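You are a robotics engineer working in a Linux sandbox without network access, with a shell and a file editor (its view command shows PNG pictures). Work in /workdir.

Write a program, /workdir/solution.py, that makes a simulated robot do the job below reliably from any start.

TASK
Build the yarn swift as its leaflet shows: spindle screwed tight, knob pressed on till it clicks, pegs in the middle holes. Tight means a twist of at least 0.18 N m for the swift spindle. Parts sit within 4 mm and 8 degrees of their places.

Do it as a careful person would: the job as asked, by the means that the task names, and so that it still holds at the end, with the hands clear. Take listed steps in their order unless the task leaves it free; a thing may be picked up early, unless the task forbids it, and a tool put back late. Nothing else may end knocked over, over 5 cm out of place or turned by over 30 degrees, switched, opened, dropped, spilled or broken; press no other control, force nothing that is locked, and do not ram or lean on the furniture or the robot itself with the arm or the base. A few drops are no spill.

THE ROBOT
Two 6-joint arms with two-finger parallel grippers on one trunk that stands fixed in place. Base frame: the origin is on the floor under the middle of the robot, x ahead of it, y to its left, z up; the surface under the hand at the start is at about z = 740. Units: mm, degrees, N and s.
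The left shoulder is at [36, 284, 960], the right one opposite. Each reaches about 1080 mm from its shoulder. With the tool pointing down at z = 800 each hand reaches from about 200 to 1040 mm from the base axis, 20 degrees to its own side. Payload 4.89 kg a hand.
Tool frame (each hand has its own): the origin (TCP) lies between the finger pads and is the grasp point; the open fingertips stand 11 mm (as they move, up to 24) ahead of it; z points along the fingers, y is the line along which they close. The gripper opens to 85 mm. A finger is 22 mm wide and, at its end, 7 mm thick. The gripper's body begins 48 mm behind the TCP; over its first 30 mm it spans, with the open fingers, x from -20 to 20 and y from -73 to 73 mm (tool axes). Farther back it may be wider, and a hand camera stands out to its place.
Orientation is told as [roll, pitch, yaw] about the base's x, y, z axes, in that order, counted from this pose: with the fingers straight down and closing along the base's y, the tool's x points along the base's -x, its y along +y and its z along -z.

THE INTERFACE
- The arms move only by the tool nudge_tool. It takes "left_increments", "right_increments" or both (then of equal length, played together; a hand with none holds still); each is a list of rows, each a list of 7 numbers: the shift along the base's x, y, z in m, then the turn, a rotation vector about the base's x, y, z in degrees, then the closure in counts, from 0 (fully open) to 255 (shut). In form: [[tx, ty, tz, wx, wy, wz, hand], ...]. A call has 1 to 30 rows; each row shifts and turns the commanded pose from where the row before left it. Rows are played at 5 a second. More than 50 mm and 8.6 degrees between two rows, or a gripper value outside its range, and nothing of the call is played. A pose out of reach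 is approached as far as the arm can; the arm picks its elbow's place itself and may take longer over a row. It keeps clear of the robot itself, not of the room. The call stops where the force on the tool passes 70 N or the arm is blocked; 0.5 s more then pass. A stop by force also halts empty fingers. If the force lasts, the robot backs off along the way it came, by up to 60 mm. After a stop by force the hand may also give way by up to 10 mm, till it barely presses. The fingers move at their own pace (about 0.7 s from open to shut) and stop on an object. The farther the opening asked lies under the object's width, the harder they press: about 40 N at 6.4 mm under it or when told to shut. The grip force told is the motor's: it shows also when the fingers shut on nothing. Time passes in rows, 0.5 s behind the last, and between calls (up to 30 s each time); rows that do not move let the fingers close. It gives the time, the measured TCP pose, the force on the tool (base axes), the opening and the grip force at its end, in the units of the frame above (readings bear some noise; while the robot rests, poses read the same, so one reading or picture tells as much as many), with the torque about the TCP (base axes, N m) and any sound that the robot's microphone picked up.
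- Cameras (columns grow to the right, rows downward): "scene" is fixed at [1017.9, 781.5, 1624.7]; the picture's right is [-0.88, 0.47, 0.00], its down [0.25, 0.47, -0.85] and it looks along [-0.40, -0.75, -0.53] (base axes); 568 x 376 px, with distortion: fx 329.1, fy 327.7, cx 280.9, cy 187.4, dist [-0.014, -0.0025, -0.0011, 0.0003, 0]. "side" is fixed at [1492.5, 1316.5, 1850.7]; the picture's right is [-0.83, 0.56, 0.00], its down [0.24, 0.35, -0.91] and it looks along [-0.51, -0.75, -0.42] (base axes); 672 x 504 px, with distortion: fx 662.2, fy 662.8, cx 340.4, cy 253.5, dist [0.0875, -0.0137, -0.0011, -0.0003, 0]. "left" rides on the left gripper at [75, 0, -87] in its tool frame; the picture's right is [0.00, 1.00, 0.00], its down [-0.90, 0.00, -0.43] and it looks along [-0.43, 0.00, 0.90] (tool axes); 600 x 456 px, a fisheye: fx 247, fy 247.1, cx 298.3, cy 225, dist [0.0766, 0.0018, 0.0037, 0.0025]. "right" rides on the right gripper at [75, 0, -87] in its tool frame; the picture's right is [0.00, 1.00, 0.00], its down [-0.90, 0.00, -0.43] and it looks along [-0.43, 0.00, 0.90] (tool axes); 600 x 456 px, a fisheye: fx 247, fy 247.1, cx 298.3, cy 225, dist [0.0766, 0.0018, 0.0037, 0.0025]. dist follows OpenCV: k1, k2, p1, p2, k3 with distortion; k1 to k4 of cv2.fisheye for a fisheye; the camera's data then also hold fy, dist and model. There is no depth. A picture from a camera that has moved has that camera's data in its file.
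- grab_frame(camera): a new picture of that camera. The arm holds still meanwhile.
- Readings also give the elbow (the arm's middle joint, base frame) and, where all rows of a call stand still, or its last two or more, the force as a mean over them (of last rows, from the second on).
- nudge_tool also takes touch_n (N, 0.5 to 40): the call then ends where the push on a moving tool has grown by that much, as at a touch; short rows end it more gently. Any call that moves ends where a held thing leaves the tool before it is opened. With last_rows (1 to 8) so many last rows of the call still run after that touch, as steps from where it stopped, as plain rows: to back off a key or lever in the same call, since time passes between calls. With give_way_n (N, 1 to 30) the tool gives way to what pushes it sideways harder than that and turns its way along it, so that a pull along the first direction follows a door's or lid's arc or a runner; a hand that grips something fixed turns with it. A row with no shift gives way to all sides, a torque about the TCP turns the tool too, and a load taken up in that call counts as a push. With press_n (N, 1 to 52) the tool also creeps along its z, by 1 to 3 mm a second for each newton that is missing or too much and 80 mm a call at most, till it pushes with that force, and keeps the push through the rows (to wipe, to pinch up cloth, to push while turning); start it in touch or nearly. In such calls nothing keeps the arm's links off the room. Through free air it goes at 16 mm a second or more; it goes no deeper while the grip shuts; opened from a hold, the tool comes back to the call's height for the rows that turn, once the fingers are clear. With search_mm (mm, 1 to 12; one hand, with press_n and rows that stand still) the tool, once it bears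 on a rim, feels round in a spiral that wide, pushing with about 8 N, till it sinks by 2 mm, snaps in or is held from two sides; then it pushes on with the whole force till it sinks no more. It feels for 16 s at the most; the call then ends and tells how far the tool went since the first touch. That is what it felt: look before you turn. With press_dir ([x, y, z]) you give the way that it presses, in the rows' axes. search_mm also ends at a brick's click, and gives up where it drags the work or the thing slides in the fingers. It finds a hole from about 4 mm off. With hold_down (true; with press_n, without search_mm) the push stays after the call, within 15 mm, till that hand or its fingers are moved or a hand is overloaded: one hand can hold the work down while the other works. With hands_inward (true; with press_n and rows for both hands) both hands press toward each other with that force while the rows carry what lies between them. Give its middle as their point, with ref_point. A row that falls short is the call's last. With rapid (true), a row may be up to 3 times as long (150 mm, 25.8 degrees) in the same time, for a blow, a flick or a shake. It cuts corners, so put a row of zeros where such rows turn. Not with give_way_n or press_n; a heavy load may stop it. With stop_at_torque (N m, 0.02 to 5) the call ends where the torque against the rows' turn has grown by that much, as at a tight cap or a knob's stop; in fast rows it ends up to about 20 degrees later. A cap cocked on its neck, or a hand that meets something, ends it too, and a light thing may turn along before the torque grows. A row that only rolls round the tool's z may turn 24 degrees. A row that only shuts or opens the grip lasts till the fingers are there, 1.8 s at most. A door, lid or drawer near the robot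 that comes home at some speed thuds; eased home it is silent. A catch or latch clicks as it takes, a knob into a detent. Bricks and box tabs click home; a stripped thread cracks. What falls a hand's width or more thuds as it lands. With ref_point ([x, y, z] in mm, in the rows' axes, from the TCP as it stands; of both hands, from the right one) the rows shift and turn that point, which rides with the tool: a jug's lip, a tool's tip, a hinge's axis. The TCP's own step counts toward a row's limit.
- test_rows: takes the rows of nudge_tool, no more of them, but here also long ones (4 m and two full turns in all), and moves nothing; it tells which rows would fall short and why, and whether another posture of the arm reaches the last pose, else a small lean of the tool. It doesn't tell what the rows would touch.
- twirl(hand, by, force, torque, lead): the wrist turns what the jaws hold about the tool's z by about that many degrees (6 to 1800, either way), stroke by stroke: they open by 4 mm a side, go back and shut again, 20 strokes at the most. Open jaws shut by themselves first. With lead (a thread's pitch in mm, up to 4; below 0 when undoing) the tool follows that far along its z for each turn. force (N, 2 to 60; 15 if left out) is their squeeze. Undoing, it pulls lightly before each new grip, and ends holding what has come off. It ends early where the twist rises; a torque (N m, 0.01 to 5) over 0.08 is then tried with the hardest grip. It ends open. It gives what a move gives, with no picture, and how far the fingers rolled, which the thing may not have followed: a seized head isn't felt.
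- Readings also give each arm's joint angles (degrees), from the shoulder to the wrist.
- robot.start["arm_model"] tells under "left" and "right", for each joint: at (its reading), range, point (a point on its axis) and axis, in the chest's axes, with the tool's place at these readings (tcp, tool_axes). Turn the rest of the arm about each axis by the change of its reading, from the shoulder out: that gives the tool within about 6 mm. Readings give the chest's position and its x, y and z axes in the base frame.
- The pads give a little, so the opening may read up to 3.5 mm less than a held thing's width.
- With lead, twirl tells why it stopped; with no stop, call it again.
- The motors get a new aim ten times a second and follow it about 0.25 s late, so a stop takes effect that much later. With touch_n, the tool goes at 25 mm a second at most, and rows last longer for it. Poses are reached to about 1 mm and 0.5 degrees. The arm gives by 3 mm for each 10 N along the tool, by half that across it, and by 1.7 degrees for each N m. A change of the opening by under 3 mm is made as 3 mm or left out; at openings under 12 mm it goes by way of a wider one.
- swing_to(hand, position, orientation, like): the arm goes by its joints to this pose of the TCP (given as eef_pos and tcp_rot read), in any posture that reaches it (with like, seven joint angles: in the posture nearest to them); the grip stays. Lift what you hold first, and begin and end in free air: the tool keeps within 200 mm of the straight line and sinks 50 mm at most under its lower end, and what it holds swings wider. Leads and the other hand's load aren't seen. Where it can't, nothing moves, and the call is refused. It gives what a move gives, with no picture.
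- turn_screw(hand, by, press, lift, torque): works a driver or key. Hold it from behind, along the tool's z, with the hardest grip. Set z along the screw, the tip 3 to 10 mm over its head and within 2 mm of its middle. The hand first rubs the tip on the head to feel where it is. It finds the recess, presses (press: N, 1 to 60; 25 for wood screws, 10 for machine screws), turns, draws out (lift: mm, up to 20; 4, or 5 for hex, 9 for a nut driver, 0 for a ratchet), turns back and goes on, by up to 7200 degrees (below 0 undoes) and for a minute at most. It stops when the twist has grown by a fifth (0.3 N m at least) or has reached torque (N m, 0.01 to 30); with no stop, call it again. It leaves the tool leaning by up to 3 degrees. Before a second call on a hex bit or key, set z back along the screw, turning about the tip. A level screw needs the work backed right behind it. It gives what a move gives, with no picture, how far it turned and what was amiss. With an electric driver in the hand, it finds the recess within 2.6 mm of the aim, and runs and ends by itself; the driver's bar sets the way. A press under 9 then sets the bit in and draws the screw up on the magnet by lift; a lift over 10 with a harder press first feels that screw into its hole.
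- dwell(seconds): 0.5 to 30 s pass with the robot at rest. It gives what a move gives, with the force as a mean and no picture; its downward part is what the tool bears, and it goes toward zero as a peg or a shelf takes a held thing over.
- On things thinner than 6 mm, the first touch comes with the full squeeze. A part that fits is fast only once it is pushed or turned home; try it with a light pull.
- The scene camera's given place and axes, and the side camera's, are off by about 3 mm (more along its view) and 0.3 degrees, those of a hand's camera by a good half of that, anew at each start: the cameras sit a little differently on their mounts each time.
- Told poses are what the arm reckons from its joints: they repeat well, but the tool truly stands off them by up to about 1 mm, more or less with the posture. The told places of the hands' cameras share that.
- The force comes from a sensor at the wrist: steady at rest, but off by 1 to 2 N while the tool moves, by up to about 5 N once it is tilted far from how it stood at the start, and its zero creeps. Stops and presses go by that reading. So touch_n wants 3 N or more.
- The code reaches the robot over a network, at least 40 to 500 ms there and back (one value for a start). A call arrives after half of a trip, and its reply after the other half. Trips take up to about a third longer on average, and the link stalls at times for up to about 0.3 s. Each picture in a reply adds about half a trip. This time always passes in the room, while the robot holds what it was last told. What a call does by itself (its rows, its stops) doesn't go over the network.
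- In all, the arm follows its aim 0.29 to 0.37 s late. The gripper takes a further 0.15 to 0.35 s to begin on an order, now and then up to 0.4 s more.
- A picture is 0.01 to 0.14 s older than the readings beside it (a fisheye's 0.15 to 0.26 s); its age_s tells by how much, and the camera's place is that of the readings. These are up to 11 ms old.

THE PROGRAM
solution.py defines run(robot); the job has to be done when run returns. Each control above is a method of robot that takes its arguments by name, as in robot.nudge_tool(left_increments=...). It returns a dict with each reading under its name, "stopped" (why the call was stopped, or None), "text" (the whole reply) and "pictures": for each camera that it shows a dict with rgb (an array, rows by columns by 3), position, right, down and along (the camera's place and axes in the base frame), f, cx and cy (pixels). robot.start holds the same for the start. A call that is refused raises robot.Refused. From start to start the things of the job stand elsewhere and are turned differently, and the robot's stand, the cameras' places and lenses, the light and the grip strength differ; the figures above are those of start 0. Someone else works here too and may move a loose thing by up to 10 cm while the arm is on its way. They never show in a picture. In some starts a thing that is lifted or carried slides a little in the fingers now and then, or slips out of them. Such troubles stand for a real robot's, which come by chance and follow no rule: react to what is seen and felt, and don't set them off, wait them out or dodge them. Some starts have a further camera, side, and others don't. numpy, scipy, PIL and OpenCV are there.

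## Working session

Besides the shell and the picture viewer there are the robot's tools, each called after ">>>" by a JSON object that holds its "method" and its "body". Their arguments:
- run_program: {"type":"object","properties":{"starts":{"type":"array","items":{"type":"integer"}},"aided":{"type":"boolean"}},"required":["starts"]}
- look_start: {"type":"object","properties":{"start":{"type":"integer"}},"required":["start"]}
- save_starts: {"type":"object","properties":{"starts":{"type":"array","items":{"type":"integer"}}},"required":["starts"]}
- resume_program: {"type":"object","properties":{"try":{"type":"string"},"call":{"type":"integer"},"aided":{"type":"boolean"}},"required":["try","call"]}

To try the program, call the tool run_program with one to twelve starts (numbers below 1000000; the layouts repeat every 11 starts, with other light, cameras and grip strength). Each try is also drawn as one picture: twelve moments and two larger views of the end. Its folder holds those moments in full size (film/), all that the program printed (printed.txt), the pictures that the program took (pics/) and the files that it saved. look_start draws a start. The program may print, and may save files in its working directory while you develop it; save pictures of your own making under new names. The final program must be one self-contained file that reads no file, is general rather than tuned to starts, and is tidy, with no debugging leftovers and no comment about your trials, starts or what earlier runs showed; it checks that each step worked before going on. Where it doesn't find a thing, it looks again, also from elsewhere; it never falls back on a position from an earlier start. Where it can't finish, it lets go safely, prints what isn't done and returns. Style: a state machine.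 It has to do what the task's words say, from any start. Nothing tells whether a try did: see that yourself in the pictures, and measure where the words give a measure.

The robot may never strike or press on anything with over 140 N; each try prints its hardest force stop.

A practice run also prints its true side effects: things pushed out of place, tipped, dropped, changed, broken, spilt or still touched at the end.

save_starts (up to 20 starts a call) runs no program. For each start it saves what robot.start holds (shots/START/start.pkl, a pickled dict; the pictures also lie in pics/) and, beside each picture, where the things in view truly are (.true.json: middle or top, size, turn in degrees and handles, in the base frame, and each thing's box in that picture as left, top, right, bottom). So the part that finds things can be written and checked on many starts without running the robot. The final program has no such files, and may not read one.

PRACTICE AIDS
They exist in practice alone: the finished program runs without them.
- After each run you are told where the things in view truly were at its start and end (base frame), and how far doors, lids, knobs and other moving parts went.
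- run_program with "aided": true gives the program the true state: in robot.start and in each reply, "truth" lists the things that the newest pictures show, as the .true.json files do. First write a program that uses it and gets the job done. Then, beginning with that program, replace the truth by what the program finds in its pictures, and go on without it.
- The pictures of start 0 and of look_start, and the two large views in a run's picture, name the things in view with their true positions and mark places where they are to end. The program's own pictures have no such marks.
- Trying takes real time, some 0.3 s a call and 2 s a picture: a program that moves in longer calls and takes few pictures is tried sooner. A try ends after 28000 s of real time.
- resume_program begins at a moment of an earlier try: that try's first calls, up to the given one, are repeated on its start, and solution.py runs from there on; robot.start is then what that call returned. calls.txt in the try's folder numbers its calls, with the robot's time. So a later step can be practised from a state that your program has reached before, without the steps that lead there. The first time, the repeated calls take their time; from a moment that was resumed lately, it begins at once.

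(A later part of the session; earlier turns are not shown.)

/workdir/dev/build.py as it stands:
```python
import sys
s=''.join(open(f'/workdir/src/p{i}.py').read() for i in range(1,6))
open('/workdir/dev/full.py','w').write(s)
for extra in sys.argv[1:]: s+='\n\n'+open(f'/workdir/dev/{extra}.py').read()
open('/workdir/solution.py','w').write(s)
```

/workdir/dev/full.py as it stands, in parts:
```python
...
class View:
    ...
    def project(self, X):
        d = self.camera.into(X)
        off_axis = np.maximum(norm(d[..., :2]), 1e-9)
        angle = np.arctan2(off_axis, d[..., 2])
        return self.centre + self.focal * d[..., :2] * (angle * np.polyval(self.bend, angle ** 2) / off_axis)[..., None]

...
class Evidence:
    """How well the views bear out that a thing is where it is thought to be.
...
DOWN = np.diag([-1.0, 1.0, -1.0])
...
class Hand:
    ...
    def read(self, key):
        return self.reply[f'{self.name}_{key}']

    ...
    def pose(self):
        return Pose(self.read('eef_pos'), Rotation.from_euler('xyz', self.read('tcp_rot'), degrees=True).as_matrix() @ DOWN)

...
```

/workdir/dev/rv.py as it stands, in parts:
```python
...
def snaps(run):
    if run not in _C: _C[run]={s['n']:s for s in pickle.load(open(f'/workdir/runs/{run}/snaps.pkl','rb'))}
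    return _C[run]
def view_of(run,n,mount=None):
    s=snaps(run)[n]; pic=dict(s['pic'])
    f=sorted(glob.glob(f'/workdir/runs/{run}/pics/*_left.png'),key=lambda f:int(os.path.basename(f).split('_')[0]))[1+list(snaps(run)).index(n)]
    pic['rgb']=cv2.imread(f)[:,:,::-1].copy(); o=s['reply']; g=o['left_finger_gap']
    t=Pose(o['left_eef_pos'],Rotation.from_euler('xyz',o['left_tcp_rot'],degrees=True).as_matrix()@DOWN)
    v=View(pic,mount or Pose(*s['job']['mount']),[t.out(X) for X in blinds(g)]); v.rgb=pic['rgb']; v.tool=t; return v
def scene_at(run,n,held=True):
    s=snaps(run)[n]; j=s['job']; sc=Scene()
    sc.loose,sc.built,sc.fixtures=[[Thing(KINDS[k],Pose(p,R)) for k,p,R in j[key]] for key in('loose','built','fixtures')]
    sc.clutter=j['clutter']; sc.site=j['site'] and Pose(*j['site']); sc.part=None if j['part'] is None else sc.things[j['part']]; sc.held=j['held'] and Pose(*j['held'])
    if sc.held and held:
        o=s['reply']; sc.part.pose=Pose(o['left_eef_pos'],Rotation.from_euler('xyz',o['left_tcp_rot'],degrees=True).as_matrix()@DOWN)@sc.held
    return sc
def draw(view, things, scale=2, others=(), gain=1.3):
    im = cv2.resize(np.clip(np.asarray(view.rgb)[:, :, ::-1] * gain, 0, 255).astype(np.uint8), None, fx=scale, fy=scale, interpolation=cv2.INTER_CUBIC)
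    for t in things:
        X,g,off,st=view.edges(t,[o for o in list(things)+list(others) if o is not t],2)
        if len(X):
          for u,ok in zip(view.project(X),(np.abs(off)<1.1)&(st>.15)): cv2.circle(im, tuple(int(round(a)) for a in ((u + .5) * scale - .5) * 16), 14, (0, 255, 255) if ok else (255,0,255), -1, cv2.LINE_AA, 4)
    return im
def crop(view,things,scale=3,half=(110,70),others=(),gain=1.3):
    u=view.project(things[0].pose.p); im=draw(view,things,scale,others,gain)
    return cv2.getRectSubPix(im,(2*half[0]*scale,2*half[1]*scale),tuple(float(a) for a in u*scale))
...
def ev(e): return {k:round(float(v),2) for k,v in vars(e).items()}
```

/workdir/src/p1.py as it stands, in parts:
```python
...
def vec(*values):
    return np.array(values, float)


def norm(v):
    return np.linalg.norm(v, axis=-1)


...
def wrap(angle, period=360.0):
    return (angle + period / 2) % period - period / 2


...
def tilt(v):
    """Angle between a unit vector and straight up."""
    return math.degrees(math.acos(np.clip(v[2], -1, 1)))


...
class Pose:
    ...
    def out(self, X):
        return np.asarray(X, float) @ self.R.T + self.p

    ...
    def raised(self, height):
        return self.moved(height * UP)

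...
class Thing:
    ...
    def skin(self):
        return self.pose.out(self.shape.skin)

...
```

```bash
cd /workdir; sed -n 290,330p runs/020_start2/log.txt | cut -c1-420; echo; sed -n 140,160p runs/020_start2/log.txt | cut -c1-300; echo;  sed -n 190,210p runs/020_start2/log.txt | cut -c1-300; echo; sed -n 430,450p runs/020_start1/log.txt | cut -c1-300; cat runs/020_start2/printed.txt
```

```text
      #395 607.2 {'touch_n': 5} p [734.7  47.1 847.7] F [-0.8, -0.2, 1.0] M [0.04, -0.11, 0.0] gap 0.0 | stopped in row 5 (left hand): the force on the tool changed by as much as was asked; the commanded pose now li
      #396 608.5 {'press_n': 20} p [735.5  46.7 847.3] F [-3.3, 1.6, 19.0] M [0.03, 0.0, 0.0] gap 0.0 | 
      #397 609.8 {'press_n': 27} p [735.5  46.8 847.1] F [-3.8, 1.4, 26.9] M [0.09, 0.1, -0.02] gap 0.0 | 
      #398 611.0 {'press_n': 34} p [735.2  46.9 846.2] F [-6.9, 2.4, 33.1] M [0.16, 0.14, -0.03] gap 0.0 | heard: snap
#400 t=613.6 choose knob
#400 t=613.6 examine peg
      refit peg [470.8  56.7 766.2] d [-1.  -0.1  0.4] w [-0.  -0.1  0. ] shown 0.7 col 0.77 bare 0.00 edges 0.86 votes 68  err [-0.2 -0.4  0.7] ttilt 0
      refit peg [470.7  56.7 766.6] d [-0.1  0.   0.4] w [-0.  -0.1  0. ] shown 0.7 col 0.77 bare 0.00 edges 0.86 votes 68  err [-0.3 -0.4  1.1] ttilt 0
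#404 t=619.1 plan peg
      FIT [470.7  56.7 766.6] -> [691.9 125.7 800. ] spare 16 lean 0 roll -48
#404 t=619.1 pick peg
      refit peg [470.6  57.7 766.5] d [-0.   1.  -0.1] w [ 0.4  0.  -0. ] shown 0.7 col 0.90 bare 0.00 edges 0.83 votes 75  err [-0.4  0.4  1. ] ttilt 0
      refit peg [470.6  57.8 766.5] d [-0.   0.1 -0.1] w [ 0.2  0.  -0. ] shown 0.7 col 0.90 bare 0.00 edges 0.83 votes 73  err [-0.4  0.5  0.9] ttilt 0
      #412 630.9 {'touch_n': 6} p [470.7  57.  825.1] F [0.0, -0.1, 0.6] M [0.01, -0.01, -0.02] gap 27.5 | 
      refit peg [471.3  57.  766.1] d [ 0.7 -0.8 -0.3] w [-0.4  0.1 -0. ] shown 0.7 col 0.80 bare 0.00 edges 0.69 votes 21  err [ 0.4 -0.1 -0.4] ttilt 0
      gap 12.0 held [-1.1  0.6 59. ]
#416 t=634.3 carry peg
      #417 637.2 {} p [629.6 106.4 900.4] F [-0.7, -0.4, -0.1] M [0.04, -0.1, -0.01] gap 0.0 | stopped in row 10 (left hand): the held thing left the tool; the commanded pose is now the measured one
   SETBACK #417 in carry: the hand did not get there: stopped in row 10 (left hand): the held thing left the tool; the commanded pose is now the measured one
#417 t=637.2 recover peg
#417 t=637.2 survey peg
      #418 639.7 {} p [ 439.7  129.7 1059.2] F [0.2, -0.3, -0.6] M [0.05, 0.04, -0.01] gap 0.0 | heard: thud, thud
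      swift lower foot [735.4  48.3 749.8] yaw 73.9 d [-0.1 -0.5 -0.1] w [0.  0.  0.3] edges 0.59  err [ 0.4  1.3 -0.2] yaw -0.1 ttilt 0
      swift lower arm [735.3  46.7 791.9] yaw 119.2 d [-0.1 -0.3 -0. ] w [0.4 0.  0.3] edges 0.94  err [ 0.3 -0.3 -0.1] yaw 0.2 ttilt 0
      refit peg [779.2 -31.9 800. ] d [0. 0. 0.] w [0. 0. 0.] shown 3.4 col 0.57 bare 0.17 edges 0.19 votes -188 BAD err [312.3   1.   34.5] ttilt 0
      refit peg [779.2 -31.9 800. ] d [0. 0. 0.] w [0. 0. 0.] shown 3.4 col 0.57 bare 0.18 edges 0.19 votes -190 BAD err [312.3   1.1  34.5] ttilt 0
      refit peg [691.5 125.2 800. ] d [0. 0. 0.] w [0. 0. 0.] shown 2.2 col 0.39 bare 0.14 edges 0.20 votes -123 BAD err [222.5 113.1  34.5] ttilt 0
      refit peg [691.5 125.2 800. ] d [0. 0. 0.] w [0. 0. 0.] shown 2.2 col 0.39 bare 0.13 edges 0.20 votes -124 BAD err [222.6 113.3  34.5] ttilt 0
      refit peg [656.8   2.4 800. ] d [0. 0. 0.] w [0. 0. 0.] shown 2.9 col 0.58 bare 0.19 edges 0.24 votes -126 BAD err [187.9  -9.7  34.5] ttilt 0
      refit peg [656.8   2.4 800. ] d [0. 0. 0.] w [0. 0. 0.] shown 2.9 col 0.58 bare 0.20 edges 0.24 votes -131 BAD err [187.9  -9.5  34.5] ttilt 0
      refit peg [813.7  90.6 800. ] d [0. 0. 0.] w [0. 0. 0.] shown 2.9 col 0.49 bare 0.25 edges 0.28 votes -137 BAD err [344.8  78.5  34.5] ttilt 0
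      refit peg [813.7  90.6 800. ] d [0. 0. 0.] w [0. 0. 0.] shown 2.9 col 0.48 bare 0.24 edges 0.28 votes -138 BAD err [344.8  78.7  34.5] ttilt 0
      detect: missing ['peg'] clutter 1028 [('leaflet', [618.0, -250.0, 740.0], 28), ('peg block', [467.0, -38.0, 753.0], 0), ('peg', [465.0, -78.0, 766.0], 0), ('peg', [469.0, 12.0, 765.0], 1), ('peg', [467.0, -33.0, 765.0], 0), ('roller', [539.0, -95.0, 762.0], 0), ('roller', [559.0, 37.0, 762.0], 0), ('roller', [652.0, -66.0, 762.0], 0), ('roller', [410.0, 116.0, 762.0], 0)]
#436 t=658.9 look_closer peg
      swift lower foot [735.5  48.4 749.6] yaw 73.8 d [ 0.1  0.2 -0.2] w [-0.  -0.  -0.1] edges 0.53  err [ 0.5  1.4 -0.4] yaw -0.2 ttilt 0
      swift lower arm [735.4  46.7 791.9] yaw 119.1 d [ 0.   0.1 -0. ] w [-0.1 -0.  -0.1] edges 0.93  err [ 0.4 -0.3 -0.1] yaw 0.1 ttilt 0
      refit peg [779.1 -31.9 800. ] d [0. 0. 0.] w [0. 0. 0.] shown 4.2 col 0.52 bare 0.26 edges 0.22 votes -233 BAD err [312.2   1.   34.5] ttilt 0
      refit peg [779.1 -31.9 800. ] d [0. 0. 0.] w [0. 0. 0.] shown 4.2 col 0.52 bare 0.26 edges 0.23 votes -220 BAD err [312.2   1.2  34.5] ttilt 0
      refit peg [691.6 125.4 800. ] d [0. 0. 0.] w [0. 0. 0.] shown 3.6 col 0.45 bare 0.14 edges 0.18 votes -211 BAD err [222.6 113.3  34.5] ttilt 0
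      refit peg [691.6 125.4 800. ] d [0. 0. 0.] w [0. 0. 0.] shown 3.6 col 0.45 bare 0.15 edges 0.16 votes -224 BAD err [222.7 113.4  34.5] ttilt 0
      refit peg [656.8   2.6 800. ] d [0. 0. 0.] w [0. 0. 0.] shown 4.3 col 0.50 bare 0.24 edges 0.20 votes -223 BAD err [187.9  -9.5  34.5] ttilt 0

      swift lower foot [735.5  48.4 749.8] yaw 73.7 d [ 0.1 -0.2  0.1] w [0. 0. 0.] edges 0.05  err [ 0.5  1.4 -0.2] yaw -0.3 ttilt 0
      refit washer [735.2  47.1 780. ] d [ 0.2  0.3 -0. ] w [-0.2 -0.2  0. ] shown 0.4 col 1.00 bare 0.00 edges 0.77 votes 57  err [ 0.2  0.1 -0. ] ttilt 0
#213 t=349.9 count_in washer
#213 t=349.9 choose washer
#213 t=349.9 examine lower arm
      refit lower arm [ 896.7 -115.4  748. ] d [-0.1  0.7 -0.1] w [ 0. -0. -0.] shown 1.0 col 0.83 bare 0.00 edges 0.87 votes 310  err [ 0.7  0.6 -0. ] yaw 0.0 ttilt 0
      refit lower arm [ 896.7 -115.4  748. ] d [-0.  0.  0.] w [ 0. -0.  0.] shown 1.0 col 0.83 bare 0.00 edges 0.87 votes 310  err [ 0.7  0.6 -0. ] yaw 0.0 ttilt 0
#217 t=356.0 plan lower arm
      FIT [ 896.7 -115.4  748. ] -> [735.   46.8 792. ] spare 16 lean 30 roll 105
#217 t=356.0 pick lower arm
      refit lower arm [ 896.7 -116.   748.1] d [ 0.1 -0.6  0.2] w [-0.  -0.   0.1] shown 0.9 col 0.77 bare 0.00 edges 0.82 votes 208  err [ 0.7 -0.   0.1] yaw 0.1 ttilt 0
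      refit lower arm [ 896.7 -116.   748.1] d [-0.  0.  0.] w [-0. -0.  0.] shown 0.9 col 0.77 bare 0.00 edges 0.82 votes 208  err [ 0.7 -0.   0.1] yaw 0.1 ttilt 0
      #226 371.0 {'touch_n': 6} p [898.2 -66.6 767.8] F [1.2, -0.1, -0.5] M [-0.01, 0.19, -0.06] gap 44.5 | 
      refit lower arm [ 897.2 -116.3  748.2] d [ 0.5 -0.3  0. ] w [ 0.  -0.  -0.1] shown 0.8 col 0.73 bare 0.00 edges 0.67 votes 143  err [ 0.2 -0.3  0.2] yaw 0.0 ttilt 0
      gap 28.0 held [32.9 -0.7 41.9]
#230 t=374.5 carry lower arm
      #231 376.0 {} p [898.1 -66.9 834. ] F [1.7, 0.4, -1.2] M [-0.13, 0.25, -0.12] gap 0.0 | stopped in row 4 (left hand): the held thing left the tool; the commanded pose is now the measured one
   SETBACK #231 in carry: the hand did not get there: stopped in row 4 (left hand): the held thing left the tool; the commanded pose is now the measured one
#231 t=376.0 recover lower arm
#231 t=376.0 survey lower arm
      swift lower foot [735.5  48.7 749.7] yaw 73.8 d [ 0.   0.3 -0.1] w [0.  0.  0.1] edges 0.52  err [ 0.5  1.7 -0.3] yaw -0.2 ttilt 0

#276 t=447.1 choose lower arm
#276 t=447.1 examine upper arm
      refit upper arm [964.5 -20.8 748.1] d [ 0.7 -0.1 -0.1] w [ 0.  -0.   0.1] shown 1.0 col 0.84 bare 0.00 edges 0.99 votes 309  err [1.5 0.2 0.1] yaw -0.3 ttilt 180
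      refit upper arm [964.5 -20.8 748.1] d [-0.  0.  0.] w [ 0. -0.  0.] shown 1.0 col 0.84 bare 0.00 edges 0.99 votes 309  err [1.5 0.2 0.1] yaw -0.3 ttilt 180
#280 t=452.7 plan upper arm
      SHIFT [964.5 -20.8 748.1] -> [908.  -0. 748.] spare 16 lean 42 roll 90
#280 t=452.7 pick upper arm
      refit upper arm [964.  -20.7 748.2] d [-0.5  0.2  0.2] w [0.  0.  0.1] shown 1.0 col 0.85 bare 0.00 edges 0.99 votes 250  err [1.  0.3 0.2] yaw -0.2 ttilt 180
      refit upper arm [964.  -20.7 748.2] d [-0.  0. -0.] w [ 0.  0. -0.] shown 1.0 col 0.85 bare 0.00 edges 0.99 votes 250  err [1.  0.3 0.2] yaw -0.2 ttilt 180
      #287 463.4 {'touch_n': 6} p [964.3 115.  765.9] F [2.0, 0.0, -1.4] M [-0.07, 0.3, -0.14] gap 44.0 | 
      refit upper arm [964.1 -21.3 748.4] d [ 0.1 -0.6  0.2] w [ 0.  -0.  -0.3] shown 1.0 col 0.82 bare 0.00 edges 0.99 votes 221  err [ 0.1 -0.3  0.4] yaw -0.4 ttilt 180
      gap 28.0 held [ 88.6   0.4 104.7]
#292 t=467.8 carry upper arm
      #293 469.6 {} p [948.4 120.5 796.5] F [2.7, -0.2, -1.5] M [-0.07, 0.37, -0.22] gap 0.0 | stopped in row 5 (left hand): the held thing left the tool; the commanded pose is now the measured one
   SETBACK #293 in carry: the hand did not get there: stopped in row 5 (left hand): the held thing left the tool; the commanded pose is now the measured one
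#293 t=469.6 recover upper arm
#293 t=469.6 survey upper arm
      swift lower foot [736.3  48.2 749.9] yaw 73.8 d [ 0.5 -0.4 -0.1] w [-0.   0.   0.1] edges 0.60  err [ 1.3  1.2 -0.1] yaw -0.2 ttilt 0
      swift lower arm [736.2  46.8 791.7] yaw 119.0 d [ 0.8 -0.2 -0.3] w [ 0.8 -1.1 -0. ] edges 0.86  err [ 1.2 -0.2 -0.3] yaw -0.0 ttilt 0
      refit upper arm [736.2  46.8 792. ] d [0. 0. 0.] w [0. 0. 0.] shown 4.7 col 0.02 bare 0.72 edges 0.08 votes -1062 BAD err [ 1.2 -0.2  0. ] yaw 90.0 ttilt 0
      refit upper arm [736.2  46.8 792. ] d [0. 0. 0.] w [0. 0. 0.] shown 4.7 col 0.02 bare 0.72 edges 0.08 votes -1061 BAD err [ 1.2 -0.2  0. ] yaw 90.0 ttilt 0

#504 t=793.5 count_in roller
#504 t=793.5 choose roller
#504 t=793.5 examine roller
      refit roller [696.5 -81.  762.5] d [-2.1  0.7 -0. ] w [-0.  0.  0.] shown 1.0 col 0.99 bare 0.00 edges 0.72 votes 79  err [ 0.5 -1.   0.5] ttilt 0
      refit roller [696.5 -81.  762.6] d [-0.  0.  0.] w [-0.  0.  0.] shown 1.0 col 0.99 bare 0.00 edges 0.75 votes 83  err [ 0.5 -1.   0.6] ttilt 0
#508 t=799.2 plan roller
      FIT [696.5 -81.  762.6] -> [ 457.8 -144.5  826.5] spare 16 lean 0 roll 14
#508 t=799.2 pick roller
      refit roller [697.2 -80.8 762.6] d [0.7 0.2 0. ] w [-0.  0.  0.] shown 1.0 col 0.99 bare 0.00 edges 0.64 votes 57  err [ 1.2 -0.8  0.6] ttilt 0
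      refit roller [697.2 -80.8 762.6] d [-0.  0. -0.] w [-0.  0.  0.] shown 1.0 col 0.99 bare 0.00 edges 0.65 votes 57  err [ 1.2 -0.8  0.6] ttilt 0
      #517 811.5 {'touch_n': 6} p [697.8 -80.7 791.6] F [-1.6, 0.6, 0.8] M [-0.08, -0.22, -0.02] gap 45.1 | 
      refit roller [697.3 -80.7 762.7] d [0.1 0.2 0.1] w [0. 0. 0.] shown 1.0 col 0.98 bare 0.00 edges 0.75 votes 67  err [ 1.3 -1.7 -0.3] ttilt 0
      gap 27.6 held [ 0.3 -0.  28.9]
#521 t=815.0 carry roller
      #522 816.7 {} p [697.3 -80.3 897.4] F [-0.9, 1.0, 0.1] M [-0.12, -0.11, -0.04] gap 0.0 | stopped in row 4 (left hand): the held thing left the tool; the commanded pose is now the measured one
   SETBACK #522 in carry: the hand did not get there: stopped in row 4 (left hand): the held thing left the tool; the commanded pose is now the measured one
#522 t=816.7 recover roller
#522 t=816.7 survey roller
      swift lower foot [ 431.6 -232.9  750.3] yaw 117.9 d [ 0.8 -1.3  0.2] w [ 0.   0.  -0.1] edges 0.73  err [ 0.6 -2.9  0.3] yaw -0.1 ttilt 0
      swift lower arm [ 431.6 -231.9  792.9] yaw 72.5 d [ 1.2 -1.4  0.4] w [ 0.2 -0.5  0.2] edges 0.73  err [ 1.6 -1.9  0.9] yaw 0.5 ttilt 0
      refit roller [ 458.1 -146.1  826.5] d [0. 0. 0.] w [0. 0. 0.] shown 1.7 col 0.00 bare 0.03 edges 0.17 votes -105 BAD err [-57.9 110.9   0.5] ttilt 0
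Setback: the hand did not get there: stopped in row 4 (left hand): the held thing left the tool; the commanded pose is now the measured one.
Setback: the hand did not get there: stopped in row 5 (left hand): the held thing left the tool; the commanded pose is now the measured one.
Setback: the hand did not get there: stopped in row 10 (left hand): the held thing left the tool; the commanded pose is now the measured one.
Setback: the peg is not to be seen.
Setback: the peg is not to be seen.
Setback: the peg is not to be seen.
Setback: the peg is not to be seen.
Setback: the peg is not to be seen.
Setback: the peg is not to be seen.
Setback: the peg is not to be seen.
Setback: the peg is not to be seen.
Setback: the peg is not to be seen.
Setback: the peg is not to be seen.
Setback: the peg is not to be seen.
Setback: the peg is not to be seen.
Setback: the peg is not to be seen.
Setback: the peg is not to be seen.
Not done: the peg is not fitted; the roller is not fitted.
```

View /workdir/runs/020_start2/film.png

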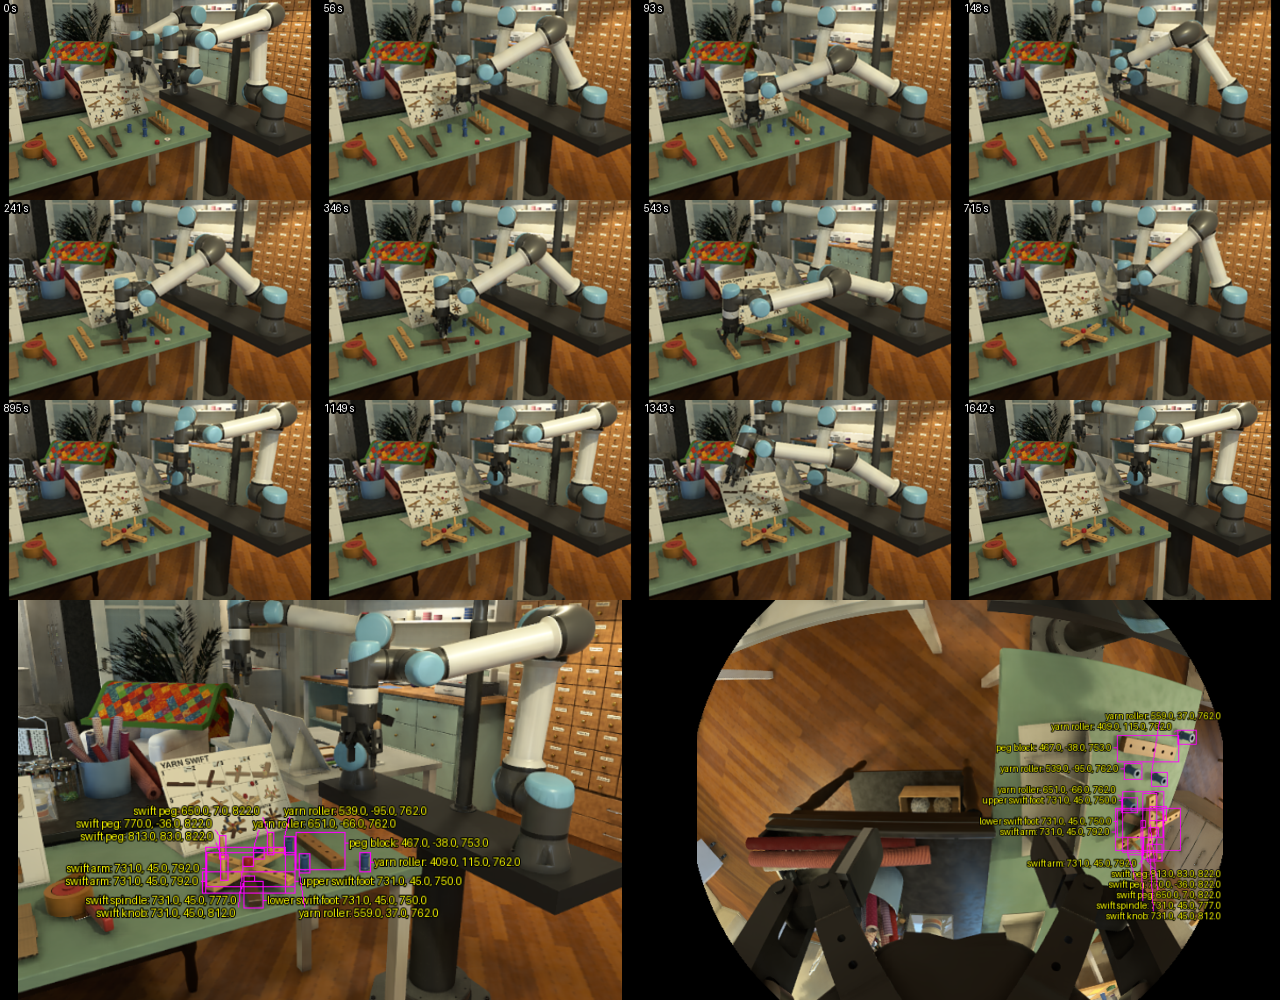

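```bash
cd /workdir; f(){ awk -v a=$2 -v b=$3 '{ if (match($0,/#[0-9]+/)) {n=substr($0,RSTART+1,RLENGTH-1)+0}; if (n>=a && n<=b) print }' runs/$1/log.txt | cut -c1-${4:-230}; }; declare -f f > dev/f.sh; f 020_start0 361 374 | grep -v "BAD err" | head -40; echo ------; f 020_start7 203 212 | grep -v "BAD err"| head -40
```

```text
#361 t=628.4 align peg
      refit peg [684.9  46.7 826.8] d [ 0.5 -0.  -0. ] w [-0.1 -0.1  0. ] shown 1.0 col 0.76 bare 0.00 edges 0.54 votes 20  err [0.9 1.6 2.3] ttilt 1
      refit peg [684.7  47.  827.9] d [0.3 0.3 1.1] w [-0.8 -0.5  0. ] shown 1.0 col 0.77 bare 0.00 edges 0.58 votes 24  err [0.5 2.2 3.4] ttilt 1
      refit peg [682.3  50.3 827.2] d [ 0.5 -0.7  0.2] w [-0.7 -0.2  0.1] shown 1.0 col 0.75 bare 0.01 edges 0.45 votes 2  err [-0.7  3.8  2.7] ttilt 1
      refit peg [684.   48.1 825.9] d [-0.4  1.4  3.1] w [2.2 1.2 0. ] shown 1.0 col 0.77 bare 0.00 edges 0.52 votes 12  err [0.6 2.1 1.4] ttilt 1
      refit peg [682.7  49.7 825.6] d [ 0.9 -1.3  2.6] w [0.  0.2 0.1] shown 1.0 col 0.75 bare 0.01 edges 0.50 votes 5  err [-0.1  2.9  1. ] ttilt 1
      refit peg [685.4  45.9 825.6] d [-1.6  3.6  2.6] w [4.3 2.4 0. ] shown 1.0 col 0.77 bare 0.00 edges 0.55 votes 23  err [1.4 0.8 1.1] ttilt 1
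      refit peg [685.3  46.  819.4] d [ 0.9 -0.7  0.6] w [-2.2 -1.3 -0. ] shown 1.0 col 0.80 bare 0.00 edges 0.54 votes 15  err [ 0.8  1.8 -5.1] ttilt 1
      refit peg [685.3  45.9 822.5] d [-1.6  3.6  3.6] w [-0.4 -0.2 -0. ] shown 1.0 col 0.81 bare 0.00 edges 0.66 votes 30  err [ 0.3  2.7 -2.1] ttilt 1
      swift lower foot [706.  -40.5 750.1] yaw 149.4 d [-1.6 -0.2  0. ] w [ 0.  -0.  -0.5] edges 0.53  err [-0.   0.5  0.1] yaw -0.6 ttilt 0
      swift lower arm [706.9 -40.3 792.1] yaw 105.2 d [-0.8 -0.2 -0.1] w [ 0.2  0.4 -0. ] edges 0.64  err [0.9 0.7 0.1] yaw -0.8 ttilt 0
      refit lower arm [707.  -40.2 792.1] d [0.  0.1 0. ] w [ 0.1 -0.1  0. ] shown 0.2 col 0.83 bare 0.01 edges 0.64 votes 69  err [1.  0.8 0.1] yaw -0.8 ttilt 0
#364 t=631.2 align peg
      refit peg [683.2  46.4 826.8] d [ 0.  -0.1 -0. ] w [-0. -0.  0.] shown 1.0 col 0.79 bare 0.00 edges 0.53 votes 20  err [ 0.3  2.3 -2.7] ttilt 6
      refit peg [682.8  47.  828.6] d [-0.3  0.4  1.8] w [-0.5 -0.3  0. ] shown 1.0 col 0.79 bare 0.00 edges 0.58 votes 26  err [-0.2  3.1 -0.9] ttilt 6
      refit peg [682.1  48.2 825.7] d [ 1.7 -3.  -1.9] w [-1.3 -0.9  0. ] shown 1.0 col 0.78 bare 0.00 edges 0.50 votes 8  err [-0.2  2.9 -3.9] ttilt 6
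      refit peg [684.4  44.3 829.7] d [-1.5  2.5  3.1] w [ 0.4  0.3 -0. ] shown 1.0 col 0.78 bare 0.00 edges 0.59 votes 19  err [0.6 1.8 0.1] ttilt 6
      refit peg [683.2  46.4 826.8] d [ 0.1 -0.1  4. ] w [ 0. -0.  0.] shown 1.0 col 0.79 bare 0.00 edges 0.49 votes 18  err [ 0.3  2.3 -2.7] ttilt 6
      refit peg [682.4  47.7 823.9] d [ 2.  -3.6  0.3] w [-0.8 -0.6 -0. ] shown 1.0 col 0.78 bare 0.00 edges 0.51 votes 9  err [ 0.3  2.1 -5.7] ttilt 6
      refit peg [685.1  43.3 826.1] d [-0.7  1.4  3.5] w [ 1.4  0.9 -0. ] shown 1.0 col 0.79 bare 0.00 edges 0.58 votes 16  err [ 1.6  0.3 -3.4] ttilt 6
      refit peg [683.   46.7 821.1] d [-0.1  0.1  2.2] w [4.2 2.3 0. ] shown 1.0 col 0.78 bare 0.00 edges 0.51 votes 11  err [ 1.   0.9 -8.5] ttilt 6
      refit peg [682.7  47.1 820.6] d [ 2.3 -4.2  1.1] w [-2.2 -1.3  0. ] shown 1.0 col 0.79 bare 0.00 edges 0.45 votes 5  err [ 0.3  2.1 -8.9] ttilt 6
      refit peg [685.2  42.8 822.6] d [-0.6  1.   4. ] w [ 0.2  0.1 -0. ] shown 1.0 col 0.80 bare 0.00 edges 0.51 votes 22  err [ 1.4  0.3 -7. ] ttilt 6
      swift lower foot [706.3 -40.7 750. ] yaw 149.5 d [ 0.3 -0.2 -0.1] w [-0.  -0.   0.1] edges 0.92  err [0.3 0.3 0. ] yaw -0.5 ttilt 0
      swift lower arm [707.1 -40.4 792.1] yaw 105.2 d [ 0.1 -0.1 -0. ] w [-0.2  0.   0. ] edges 0.64  err [1.1 0.6 0.1] yaw -0.8 ttilt 0
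      refit lower arm [707.1 -40.3 792.1] d [-0.  0.  0.] w [ 0.  -0.1 -0. ] shown 0.2 col 0.83 bare 0.04 edges 0.64 votes 65  err [1.1 0.7 0.1] yaw -0.8 ttilt 0
#366 t=632.2 lower peg
      #369 637.3 {'touch_n': 5} p [686.3  40.7 862.5] F [0.0, 1.3, 1.4] M [-0.02, 0.07, 0.01] gap 11.5 | stopped in row 7 (left hand): the force on the tool changed by as much as was asked; the commanded pose now li
      high [0.4 0.1 2.3]
#369 t=637.3 release peg
      swift lower foot [705.8 -40.8 750.1] yaw 149.3 d [-0.5 -0.1  0.1] w [ 0.  -0.  -0.2] edges 0.89  err [-0.2  0.2  0.1] yaw -0.7 ttilt 0
      swift lower arm [706.6 -40.8 792.1] yaw 105.7 d [-0.5 -0.4  0. ] w [ 0.1 -0.2  0.5] edges 0.64  err [0.6 0.2 0.1] yaw -0.3 ttilt 0
   SETBACK #373 in release: the peg is not seen in its place
#373 t=641.3 recover peg
#373 t=641.3 survey peg
      swift lower foot [707.6 -42.2 750.3] yaw 150.0 d [ 1.8 -1.4  0.2] w [-0.  -0.   0.8] edges 0.59  err [ 1.6 -1.2  0.3] yaw 0.0 ttilt 0
      swift lower arm [707.9 -41.5 792.6] yaw 105.8 d [ 1.3 -0.8  0.5] w [-0.1 -1.4  0.1] edges 0.64  err [ 1.9 -0.5  0.6] yaw -0.2 ttilt 0
      refit peg [684.2  43.4 800. ] d [ 0.8 -1.7  0. ] w [-0.4  0.1  0. ] shown 3.6 col 0.72 bare 0.00 edges 0.74 votes 228  err [ 3.4 -1.5  0.5] ttilt 0
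      detect: missing [] clutter 486 [('leaflet', [656.0, -309.0, 740.0], 28), ('peg block', [527.0, -115.0, 753.0], 0), ('peg', [527.0, -155.0, 766.0], 1), ('peg', [525.0, -20.0, 766.0], 1), ('peg', [527.0, -110.0, 766.0], 1), ('
------
#203 t=340.5 align spindle
      refit spindle [696.4 -35.8 796.5] d [0.3 0.6 0.5] w [-0.  -0.1  0.1] shown 1.0 col 0.65 bare 0.00 edges 0.83 votes 68  err [1.3 0.2 1.1] ttilt 0
      refit spindle [696.4 -35.8 796.6] d [0.3 0.6 0.6] w [ 0.3 -0.6  0.2] shown 1.0 col 0.65 bare 0.00 edges 0.82 votes 69  err [1.3 0.1 1.2] ttilt 0
      refit spindle [696.4 -35.8 796.6] d [1.2 1.5 1.4] w [ 3.9 -3.9  0.1] shown 1.0 col 0.65 bare 0.00 edges 0.81 votes 67  err [1.3 0.1 1.2] ttilt 0
      refit spindle [696.3 -35.9 796.7] d [-0.5 -0.3 -0.4] w [-3.3  2.7  0.2] shown 1.0 col 0.65 bare 0.00 edges 0.83 votes 71  err [1.2 0.1 1.3] ttilt 0
      refit spindle [694.8 -37.5 794.3] d [0.9 1.3 0.1] w [-2.3  1.7  0.3] shown 1.0 col 0.67 bare 0.00 edges 0.41 votes 14  err [ 1.4  0.4 -1.4] ttilt 0
      refit spindle [696.5 -35.6 797.2] d [-1.4 -1.2 -1.3] w [-5.5  5.1  0.1] shown 1.0 col 0.63 bare 0.00 edges 0.59 votes 36  err [ 0.9 -0.1  1.8] ttilt 0
      refit spindle [699.  -32.8 794.5] d [2.2 2.8 1.5] w [-3.1  2.4  0.3] shown 1.0 col 0.66 bare 0.00 edges 0.50 votes 26  err [ 3.9  3.2 -0.9] ttilt 0
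      refit spindle [699.4 -32.4 795.8] d [1.5 2.1 1.2] w [ 1.4 -1.2 -0. ] shown 1.0 col 0.73 bare 0.00 edges 0.57 votes 22  err [2.9 2.  0.1] ttilt 0
      refit spindle [696.4 -35.7 788. ] d [ 0.4  0.8 -0. ] w [ 0.8 -0.7 -0. ] shown 1.0 col 0.57 bare 0.00 edges 0.48 votes -2  err [ 1.3  0.2 -7.4] ttilt 0
      refit spindle [696.5 -35.6 788. ] d [-0.3 -0.  -1. ] w [-2.8  2.6  0. ] shown 1.0 col 0.56 bare 0.00 edges 0.47 votes 0  err [ 1.4  0.3 -7.4] ttilt 0
      swift lower foot [695.9 -35.6 750.4] yaw 49.0 d [0.4 0.4 0.5] w [ 0.  0. -0.] edges 0.93  err [ 0.9 -0.6  0.4] yaw -0.0 ttilt 0
      refit upper foot [696.3 -35.5 750.6] d [-0.4  0.3  0.1] w [ 0.1 -0.1 -0. ] shown 0.8 col 0.59 bare 0.00 edges 0.65 votes 74  err [ 0.3 -0.5  0.6] yaw -0.2 ttilt 0
#205 t=341.6 lower spindle
      #207 345.4 {'touch_n': 5} p [688.8 -44.  789.2] F [1.0, 0.1, 0.7] M [0.0, 0.12, 0.11] gap 30.1 | stopped in row 5 (left hand): the force on the tool changed by as much as was asked; the commanded pose now li
      high [ 0.1 -0.5  1.5]
#207 t=345.4 release spindle
      swift lower foot [695.5 -36.7 750.3] yaw 48.8 d [-0.4 -1.1 -0.1] w [-0.  -0.  -0.2] edges 0.92  err [ 0.5 -1.7  0.3] yaw -0.2 ttilt 0
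   SETBACK #211 in release: the spindle is not seen in its place
#211 t=349.5 recover spindle
#211 t=349.5 survey spindle
      swift lower foot [695.6 -37.3 750.4] yaw 49.0 d [ 0.1 -0.6  0.1] w [0.  0.  0.2] edges 0.72  err [ 0.6 -2.3  0.4] yaw -0.0 ttilt 0
      refit spindle [695.6 -36.9 774.4] d [-0.4  0.3  0.4] w [-0.  0.  0.] shown 3.2 col 0.79 bare 0.00 edges 0.67 votes 261  err [ 0.6 -1.9 -0. ] ttilt 0
      detect: missing [] clutter 916 [('leaflet', [600.0, -351.0, 740.0], 28), ('peg block', [461.0, -199.0, 753.0], 0), ('lower arm', [898.0, -140.0, 749.0], 0), ('upper arm', [964.0, -131.0, 749.0], 180), ('peg', [464.0, -238.0,
```

```bash
cd /workdir; python3 dev/build.py >/dev/null; cat > /tmp/a.py <<'E'
exec(open('/workdir/dev/rv.py').read())
ims=[]
for run,n in (('020_start0',363),('020_start0',373),('020_start7',211)):
    v=view_of(run,n); sc=scene_at(run,n)
    ims.append(crop(v,[sc.part]+[t for t in sc.built],4,(70,60)))
    ims.append(crop(v,[Thing(sc.part.kind,sc.part.pose.raised(0))],4,(70,60))*0+cv2.getRectSubPix(draw(v,[],4),(560,480),tuple(float(a) for a in v.project(sc.part.pose.p)*4)))
    print(run,n,ev(Evidence([v],sc.part,sc.things)))
cv2.imwrite('/tmp/m.png',np.vstack([np.hstack(ims[0::2]),np.hstack(ims[1::2])]))
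E
OMP_NUM_THREADS=1 python3 /tmp/a.py
```

```text
020_start0 363 {'shown': 0.97, 'colour': 0.76, 'bare': 0.0, 'edges': 0.56, 'votes': 18.0, 'good': 1.0}
020_start0 373 {'shown': 0.72, 'colour': 0.81, 'bare': 0.0, 'edges': 0.15, 'votes': -57.0, 'good': 0.0}
020_start7 211 {'shown': 0.79, 'colour': 0.56, 'bare': 0.21, 'edges': 0.7, 'votes': 86.0, 'good': 0.0}
```

View /tmp/m.png

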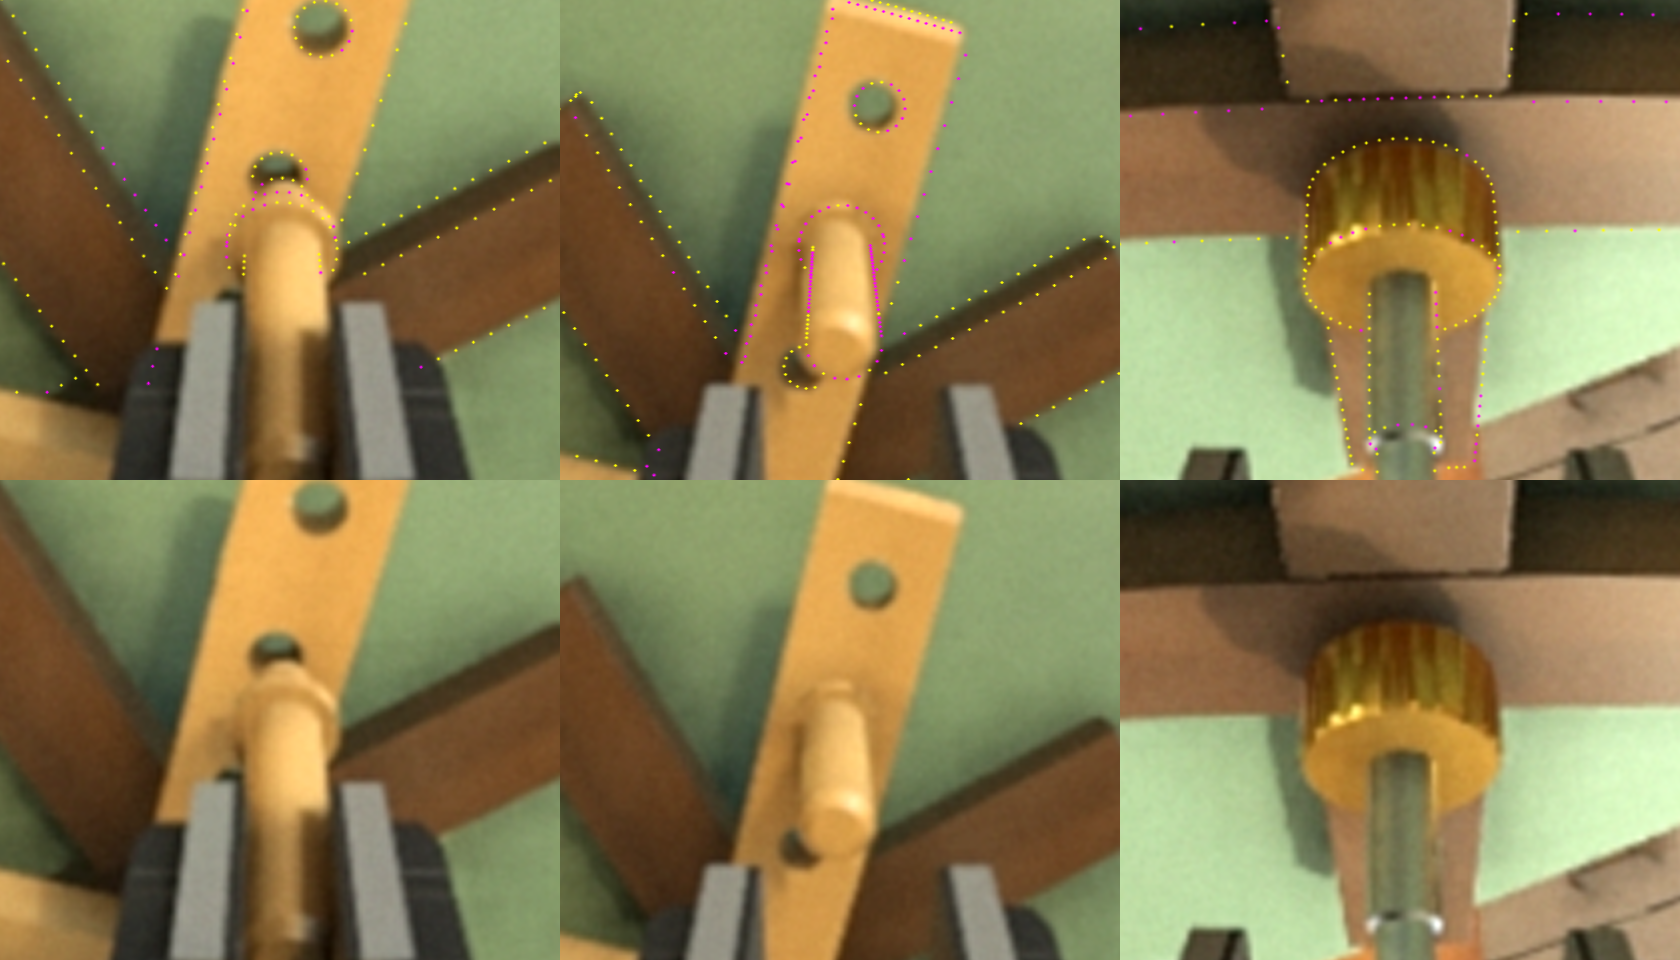

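```bash
cd /workdir; cat > /tmp/a.py <<'E'
exec(open('/workdir/dev/rv.py').read())
KEY = {'lower foot': 'lower', 'upper foot': 'upper', 'lower arm': 'arm', 'upper arm': 'arm', 'peg block': 'block', 'peg': 'swift peg'}
def err(t,truth):
    c=[x for x in truth if KEY.get(t.kind.name,t.kind.name) in x['name']]
    if not c: return None,None
    mid=t.pose.out((t.shape.skin.max(0)+t.shape.skin.min(0))/2)
    x=min(c,key=lambda x:norm(vec(*x['centre'])-mid))
    return vec(*x['centre'])-mid,x
for run in sorted(os.listdir('runs')):
    if run[:3] not in('019','020'): continue
    prev=None
    for n,s in snaps(run).items():
        if s['state']=='align' and prev!='align':
            sc=scene_at(run,n); e,x=err(sc.part,s['truth'])
            o=s['reply']; R=Rotation.from_euler('xyz',o['left_tcp_rot'],degrees=True).as_matrix()@DOWN
            if e is not None and (norm(e)>2.2 or abs(wrap(x.get('tilt',0)-tilt(sc.part.pose.R[:,2]),180))>2):
                print(run,n,sc.part.kind.name,'world',e,'tool',e@R,'tilt',x.get('tilt'),'exp %.1f'%tilt(sc.part.pose.R[:,2]),'lean %.0f'%tilt(-R[:,2]),'gap',o['left_finger_gap'])
        prev=s['state']
E
OMP_NUM_THREADS=1 python3 /tmp/a.py
```

```text
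019_start0 48 lower foot world [-1.9 -1.  -3.1] tool [ 1.2 -1.8  3.1] tilt 3 exp 0.2 lean 0 gap 31.9
019_start4 265 lower arm world [ 0.4  0.5 -2.3] tool [-0.6 -0.1  2.3] tilt 0 exp 0.3 lean 0 gap 28.1
019_start4 431 peg world [ 1.2  0.  -1.9] tool [-0.9  0.9  1.9] tilt 1 exp 0.0 lean 1 gap 12.0
019_start4 455 peg world [ 0.4 -0.4 -2.1] tool [-0.7 -0.   2.1] tilt 1 exp 0.3 lean 1 gap 12.0
020_start0 48 lower foot world [-2.3 -1.6  0.4] tool [ 1.3 -2.5 -0.4] tilt 0 exp 0.1 lean 0 gap 31.9
020_start0 76 upper foot world [-2.5 -0.8  0.2] tool [-1.8 -1.8 -0.7] tilt 0 exp 179.7 lean 15 gap 31.9
020_start0 324 knob world [-3.  -0.3  0.7] tool [ 2.4 -1.7 -0.7] tilt 0 exp 0.0 lean 0 gap 25.6
020_start0 363 peg world [-0.5 -1.6 -2.3] tool [-1.1 -1.2  2.3] tilt 1 exp 0.0 lean 0 gap 11.5
020_start0 411 peg world [-2.3 -0.8 -0.7] tool [ 1.6 -1.9  0.7] tilt 0 exp 0.2 lean 1 gap 12.0
020_start0 438 peg world [-2.2 -2.  -1.1] tool [-0.7 -3.   1. ] tilt 1 exp 0.2 lean 1 gap 11.5
020_start0 518 roller world [-2.4 -0.9 -0. ] tool [ 2.1 -1.5  0. ] tilt 0 exp 0.1 lean 0 gap 29.2
020_start1 235 lower arm world [ 0.   1.1 -4.3] tool [-3.1  0.3  3.2] tilt 3 exp 0.1 lean 30 gap 28.1
020_start1 324 upper arm world [ 1.9  0.5 -4.4] tool [-2.8  1.   3.9] tilt 177 exp 179.9 lean 15 gap 28.1
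020_start1 445 peg world [ 0.2  0.5 -2.5] tool [0.5 0.1 2.5] tilt 0 exp 0.2 lean 0 gap 12.0
020_start1 584 roller world [-1.8  2.  -0.6] tool [2.7 0.2 0.5] tilt 0 exp 0.2 lean 1 gap 29.5
020_start1 610 roller world [0.  2.2 0. ] tool [ 1.9  1.1 -0. ] tilt 1 exp 0.3 lean 1 gap 27.1
020_start5 273 upper arm world [ 0.1  0.4 -3.8] tool [-2.1  0.3  3.2] tilt 176 exp 179.9 lean 30 gap 27.9
020_start5 332 peg world [-1.3  0.   2.4] tool [ 1.  -0.9 -2.4] tilt 0 exp 0.3 lean 0 gap 11.9
020_start5 358 peg world [-0.4  1.   2.3] tool [ 1.   0.4 -2.3] tilt 1 exp 0.0 lean 1 gap 11.9
020_start5 385 peg world [-0.8  0.2  2.5] tool [ 0.7 -0.4 -2.5] tilt 0 exp 0.2 lean 0 gap 11.9
020_start5 409 peg world [-0.8  0.7  2.4] tool [ 1.1  0.2 -2.4] tilt 0 exp 0.1 lean 0 gap 11.6
020_start7 178 spindle world [1.8 1.4 0. ] tool [ 2.3  0.4 -0.2] tilt 90 exp 90.1 lean 4 gap 29.7
020_start7 507 peg world [ 0.3  0.6 -2.6] tool [-0.   0.7  2.6] tilt 1 exp 0.3 lean 1 gap 11.9
020_start7 534 peg world [ 0.3  0.9 -2.3] tool [-0.1  1.   2.3] tilt 1 exp 0.3 lean 0 gap 11.5
```

```bash
cd /workdir; for r in runs/019* runs/020*; do awk '/ lower /&&/^#/{k=$4" "$5} /search_mm/{s=s"S"} /high/{gsub(/\[|\]/,""); printf "%s:%s%s; ", k, $4, s; s=""} END{print ""}' $r/log.txt; done; . dev/f.sh; f 020_start7 407 418 330 | grep -v refit; f 020_start3 298 303 330| grep -v refit;  f 020_start5 354 357 330| grep -v refit
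```

```text
lower foot:2.2; upper foot:1.8S; 
upper foot:1.1; spindle :0.2; spindle :1.1; washer :-0.2; lower arm:1.4S; upper arm:1.5; knob :0.4; peg :-2.; peg :-2.8; peg :-1.9; peg :-2.6; roller :-2.9; roller :-2.7; roller :-1.7; roller :-2.7; 
lower foot:0.1; upper foot:0.2; spindle :1.9; washer :-2.9S; lower arm:1.S; upper arm:1.2; upper arm:0.6; knob :2.7; peg :2.3; peg :-4.3; peg :-2.; peg :-4.2; roller :-8.8S; roller :-3.7; roller :-3.7; roller :-4.2; 
lower foot:1.; upper foot:0.3; spindle :0.4; spindle :1.5; washer :-0.; lower arm:1.9; upper arm:2.4; knob :0.4S; peg :-5.8S; peg :-2.4; peg :-1.8; peg :-4.; roller :-4.4; roller :-3.8; roller :-4.3; roller :-3.4; 
roller :-0.1; lower foot:0.4; upper foot:-0.2S; spindle :2.3; washer :-0.1; lower arm:-0.1; upper arm:0.3; upper arm:-0.1; knob :-0.1; peg :-8.7S; peg :-4.6; peg :-4.4; 
lower foot:0.2; upper foot:0.6; spindle :0.9; washer :-0.3; lower arm:-2.9S; upper arm:1.4; upper arm:1.1; knob :-0.5S; peg :-3.2; peg :-5.3; peg :-3.7; peg :-2.7; roller :-3.9; roller :-4.2; roller :-4.2; roller :-3.7; 
lower foot:0.1; upper foot:0.; spindle :-1.5; spindle :1.; washer :0.1; lower arm:0.4; upper arm:1.1; knob :-0.; peg :-3.9; peg :-8.3S; peg :-5.1; peg :-4.7; roller :-4.; roller :-3.8; roller :-4.; roller :-3.8; 
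roller :0.; roller :0.1; lower foot:1.1; upper foot:0.1; spindle :0.4; spindle :1.5; washer :0.; lower arm:0.3; upper arm:1.3; knob :0.1S; peg :-2.1; peg :-6.1S; peg :-5.4S; peg :-3.2; roller :-4.2; roller :-3.1; roller :-3.7; roller :-3.8; 
#407 t=729.8 carry knob
#408 t=733.8 align knob
      swift lower foot [695.  -37.3 750.1] yaw 51.2 d [ 0.4 -0.2  0.1] w [-0.  -0.  -0.1] edges 0.92  err [ 0.  -1.3  0.1] yaw 0.2 ttilt 0
      swift lower arm [695.6 -36.7 792.3] yaw 96.4 d [0.4 0.2 0. ] w [0.3 1.  0.1] edges 0.92  err [ 0.6 -0.7  0.3] yaw -0.6 ttilt 0
#410 t=734.8 lower knob
      #415 741.1 {'touch_n': 5} p [694.5 -35.6 835.4] F [1.3, 0.7, 0.3] M [-0.1, 0.18, 0.0] gap 25.9 | stopped in row 4 (left hand): the force on the tool changed by as much as was asked; the commanded pose now li
      #416 758.9 {'press_n': 10, 'search_mm': 3.5} p [697.2 -32.7 830. ] F [-3.1, 1.4, 9.5] M [-0.01, 0.31, -0.01] gap 25.9 | the left tool went since the first touch: [2.4, 3.1, -0.1]
      high [2.6 3.3 0.1]
#416 t=758.9 release knob
      swift lower foot [695.7 -33.2 750.1] yaw 51.7 d [0.7 4.1 0. ] w [ 0.  -0.   0.6] edges 0.96  err [-0.3 -2.2  0.1] yaw -0.3 ttilt 0
      swift lower arm [695.7 -32.7 792.2] yaw 97.0 d [ 0.1  4.  -0. ] w [-0.1 -0.2  0.6] edges 0.85  err [ 0.7 -0.7  0.2] yaw 0.0 ttilt 0
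#298 t=548.2 carry knob
#299 t=552.6 align knob
      swift lower foot [741.7  89.6 750.2] yaw 111.5 d [ 0.2 -0.3  0.3] w [ 0.  -0.  -0.2] edges 0.84  err [-0.3 -0.4  0.2] yaw -0.5 ttilt 0
      swift lower arm [741.7  89.5 792.6] yaw 64.1 d [-0.1  0.   0.3] w [0.2 0.3 0. ] edges 0.94  err [-0.3 -0.5  0.6] yaw 0.1 ttilt 0
#301 t=553.7 lower knob
#355 t=574.7 carry peg
#356 t=579.8 align peg
      swift lower foot [654.8 -25.8 749.8] yaw 151.0 d [ 0.5  0.6 -0.3] w [-0.  0.  0.] edges 0.78  err [-0.2  1.2 -0.2] yaw -0.0 ttilt 0
      swift lower arm [655.9 -26.  792.1] yaw 105.6 d [0.1 0.3 0.1] w [0.1 0.  0. ] edges 0.85  err [-0.1  1.   0.1] yaw -0.4 ttilt 0
```

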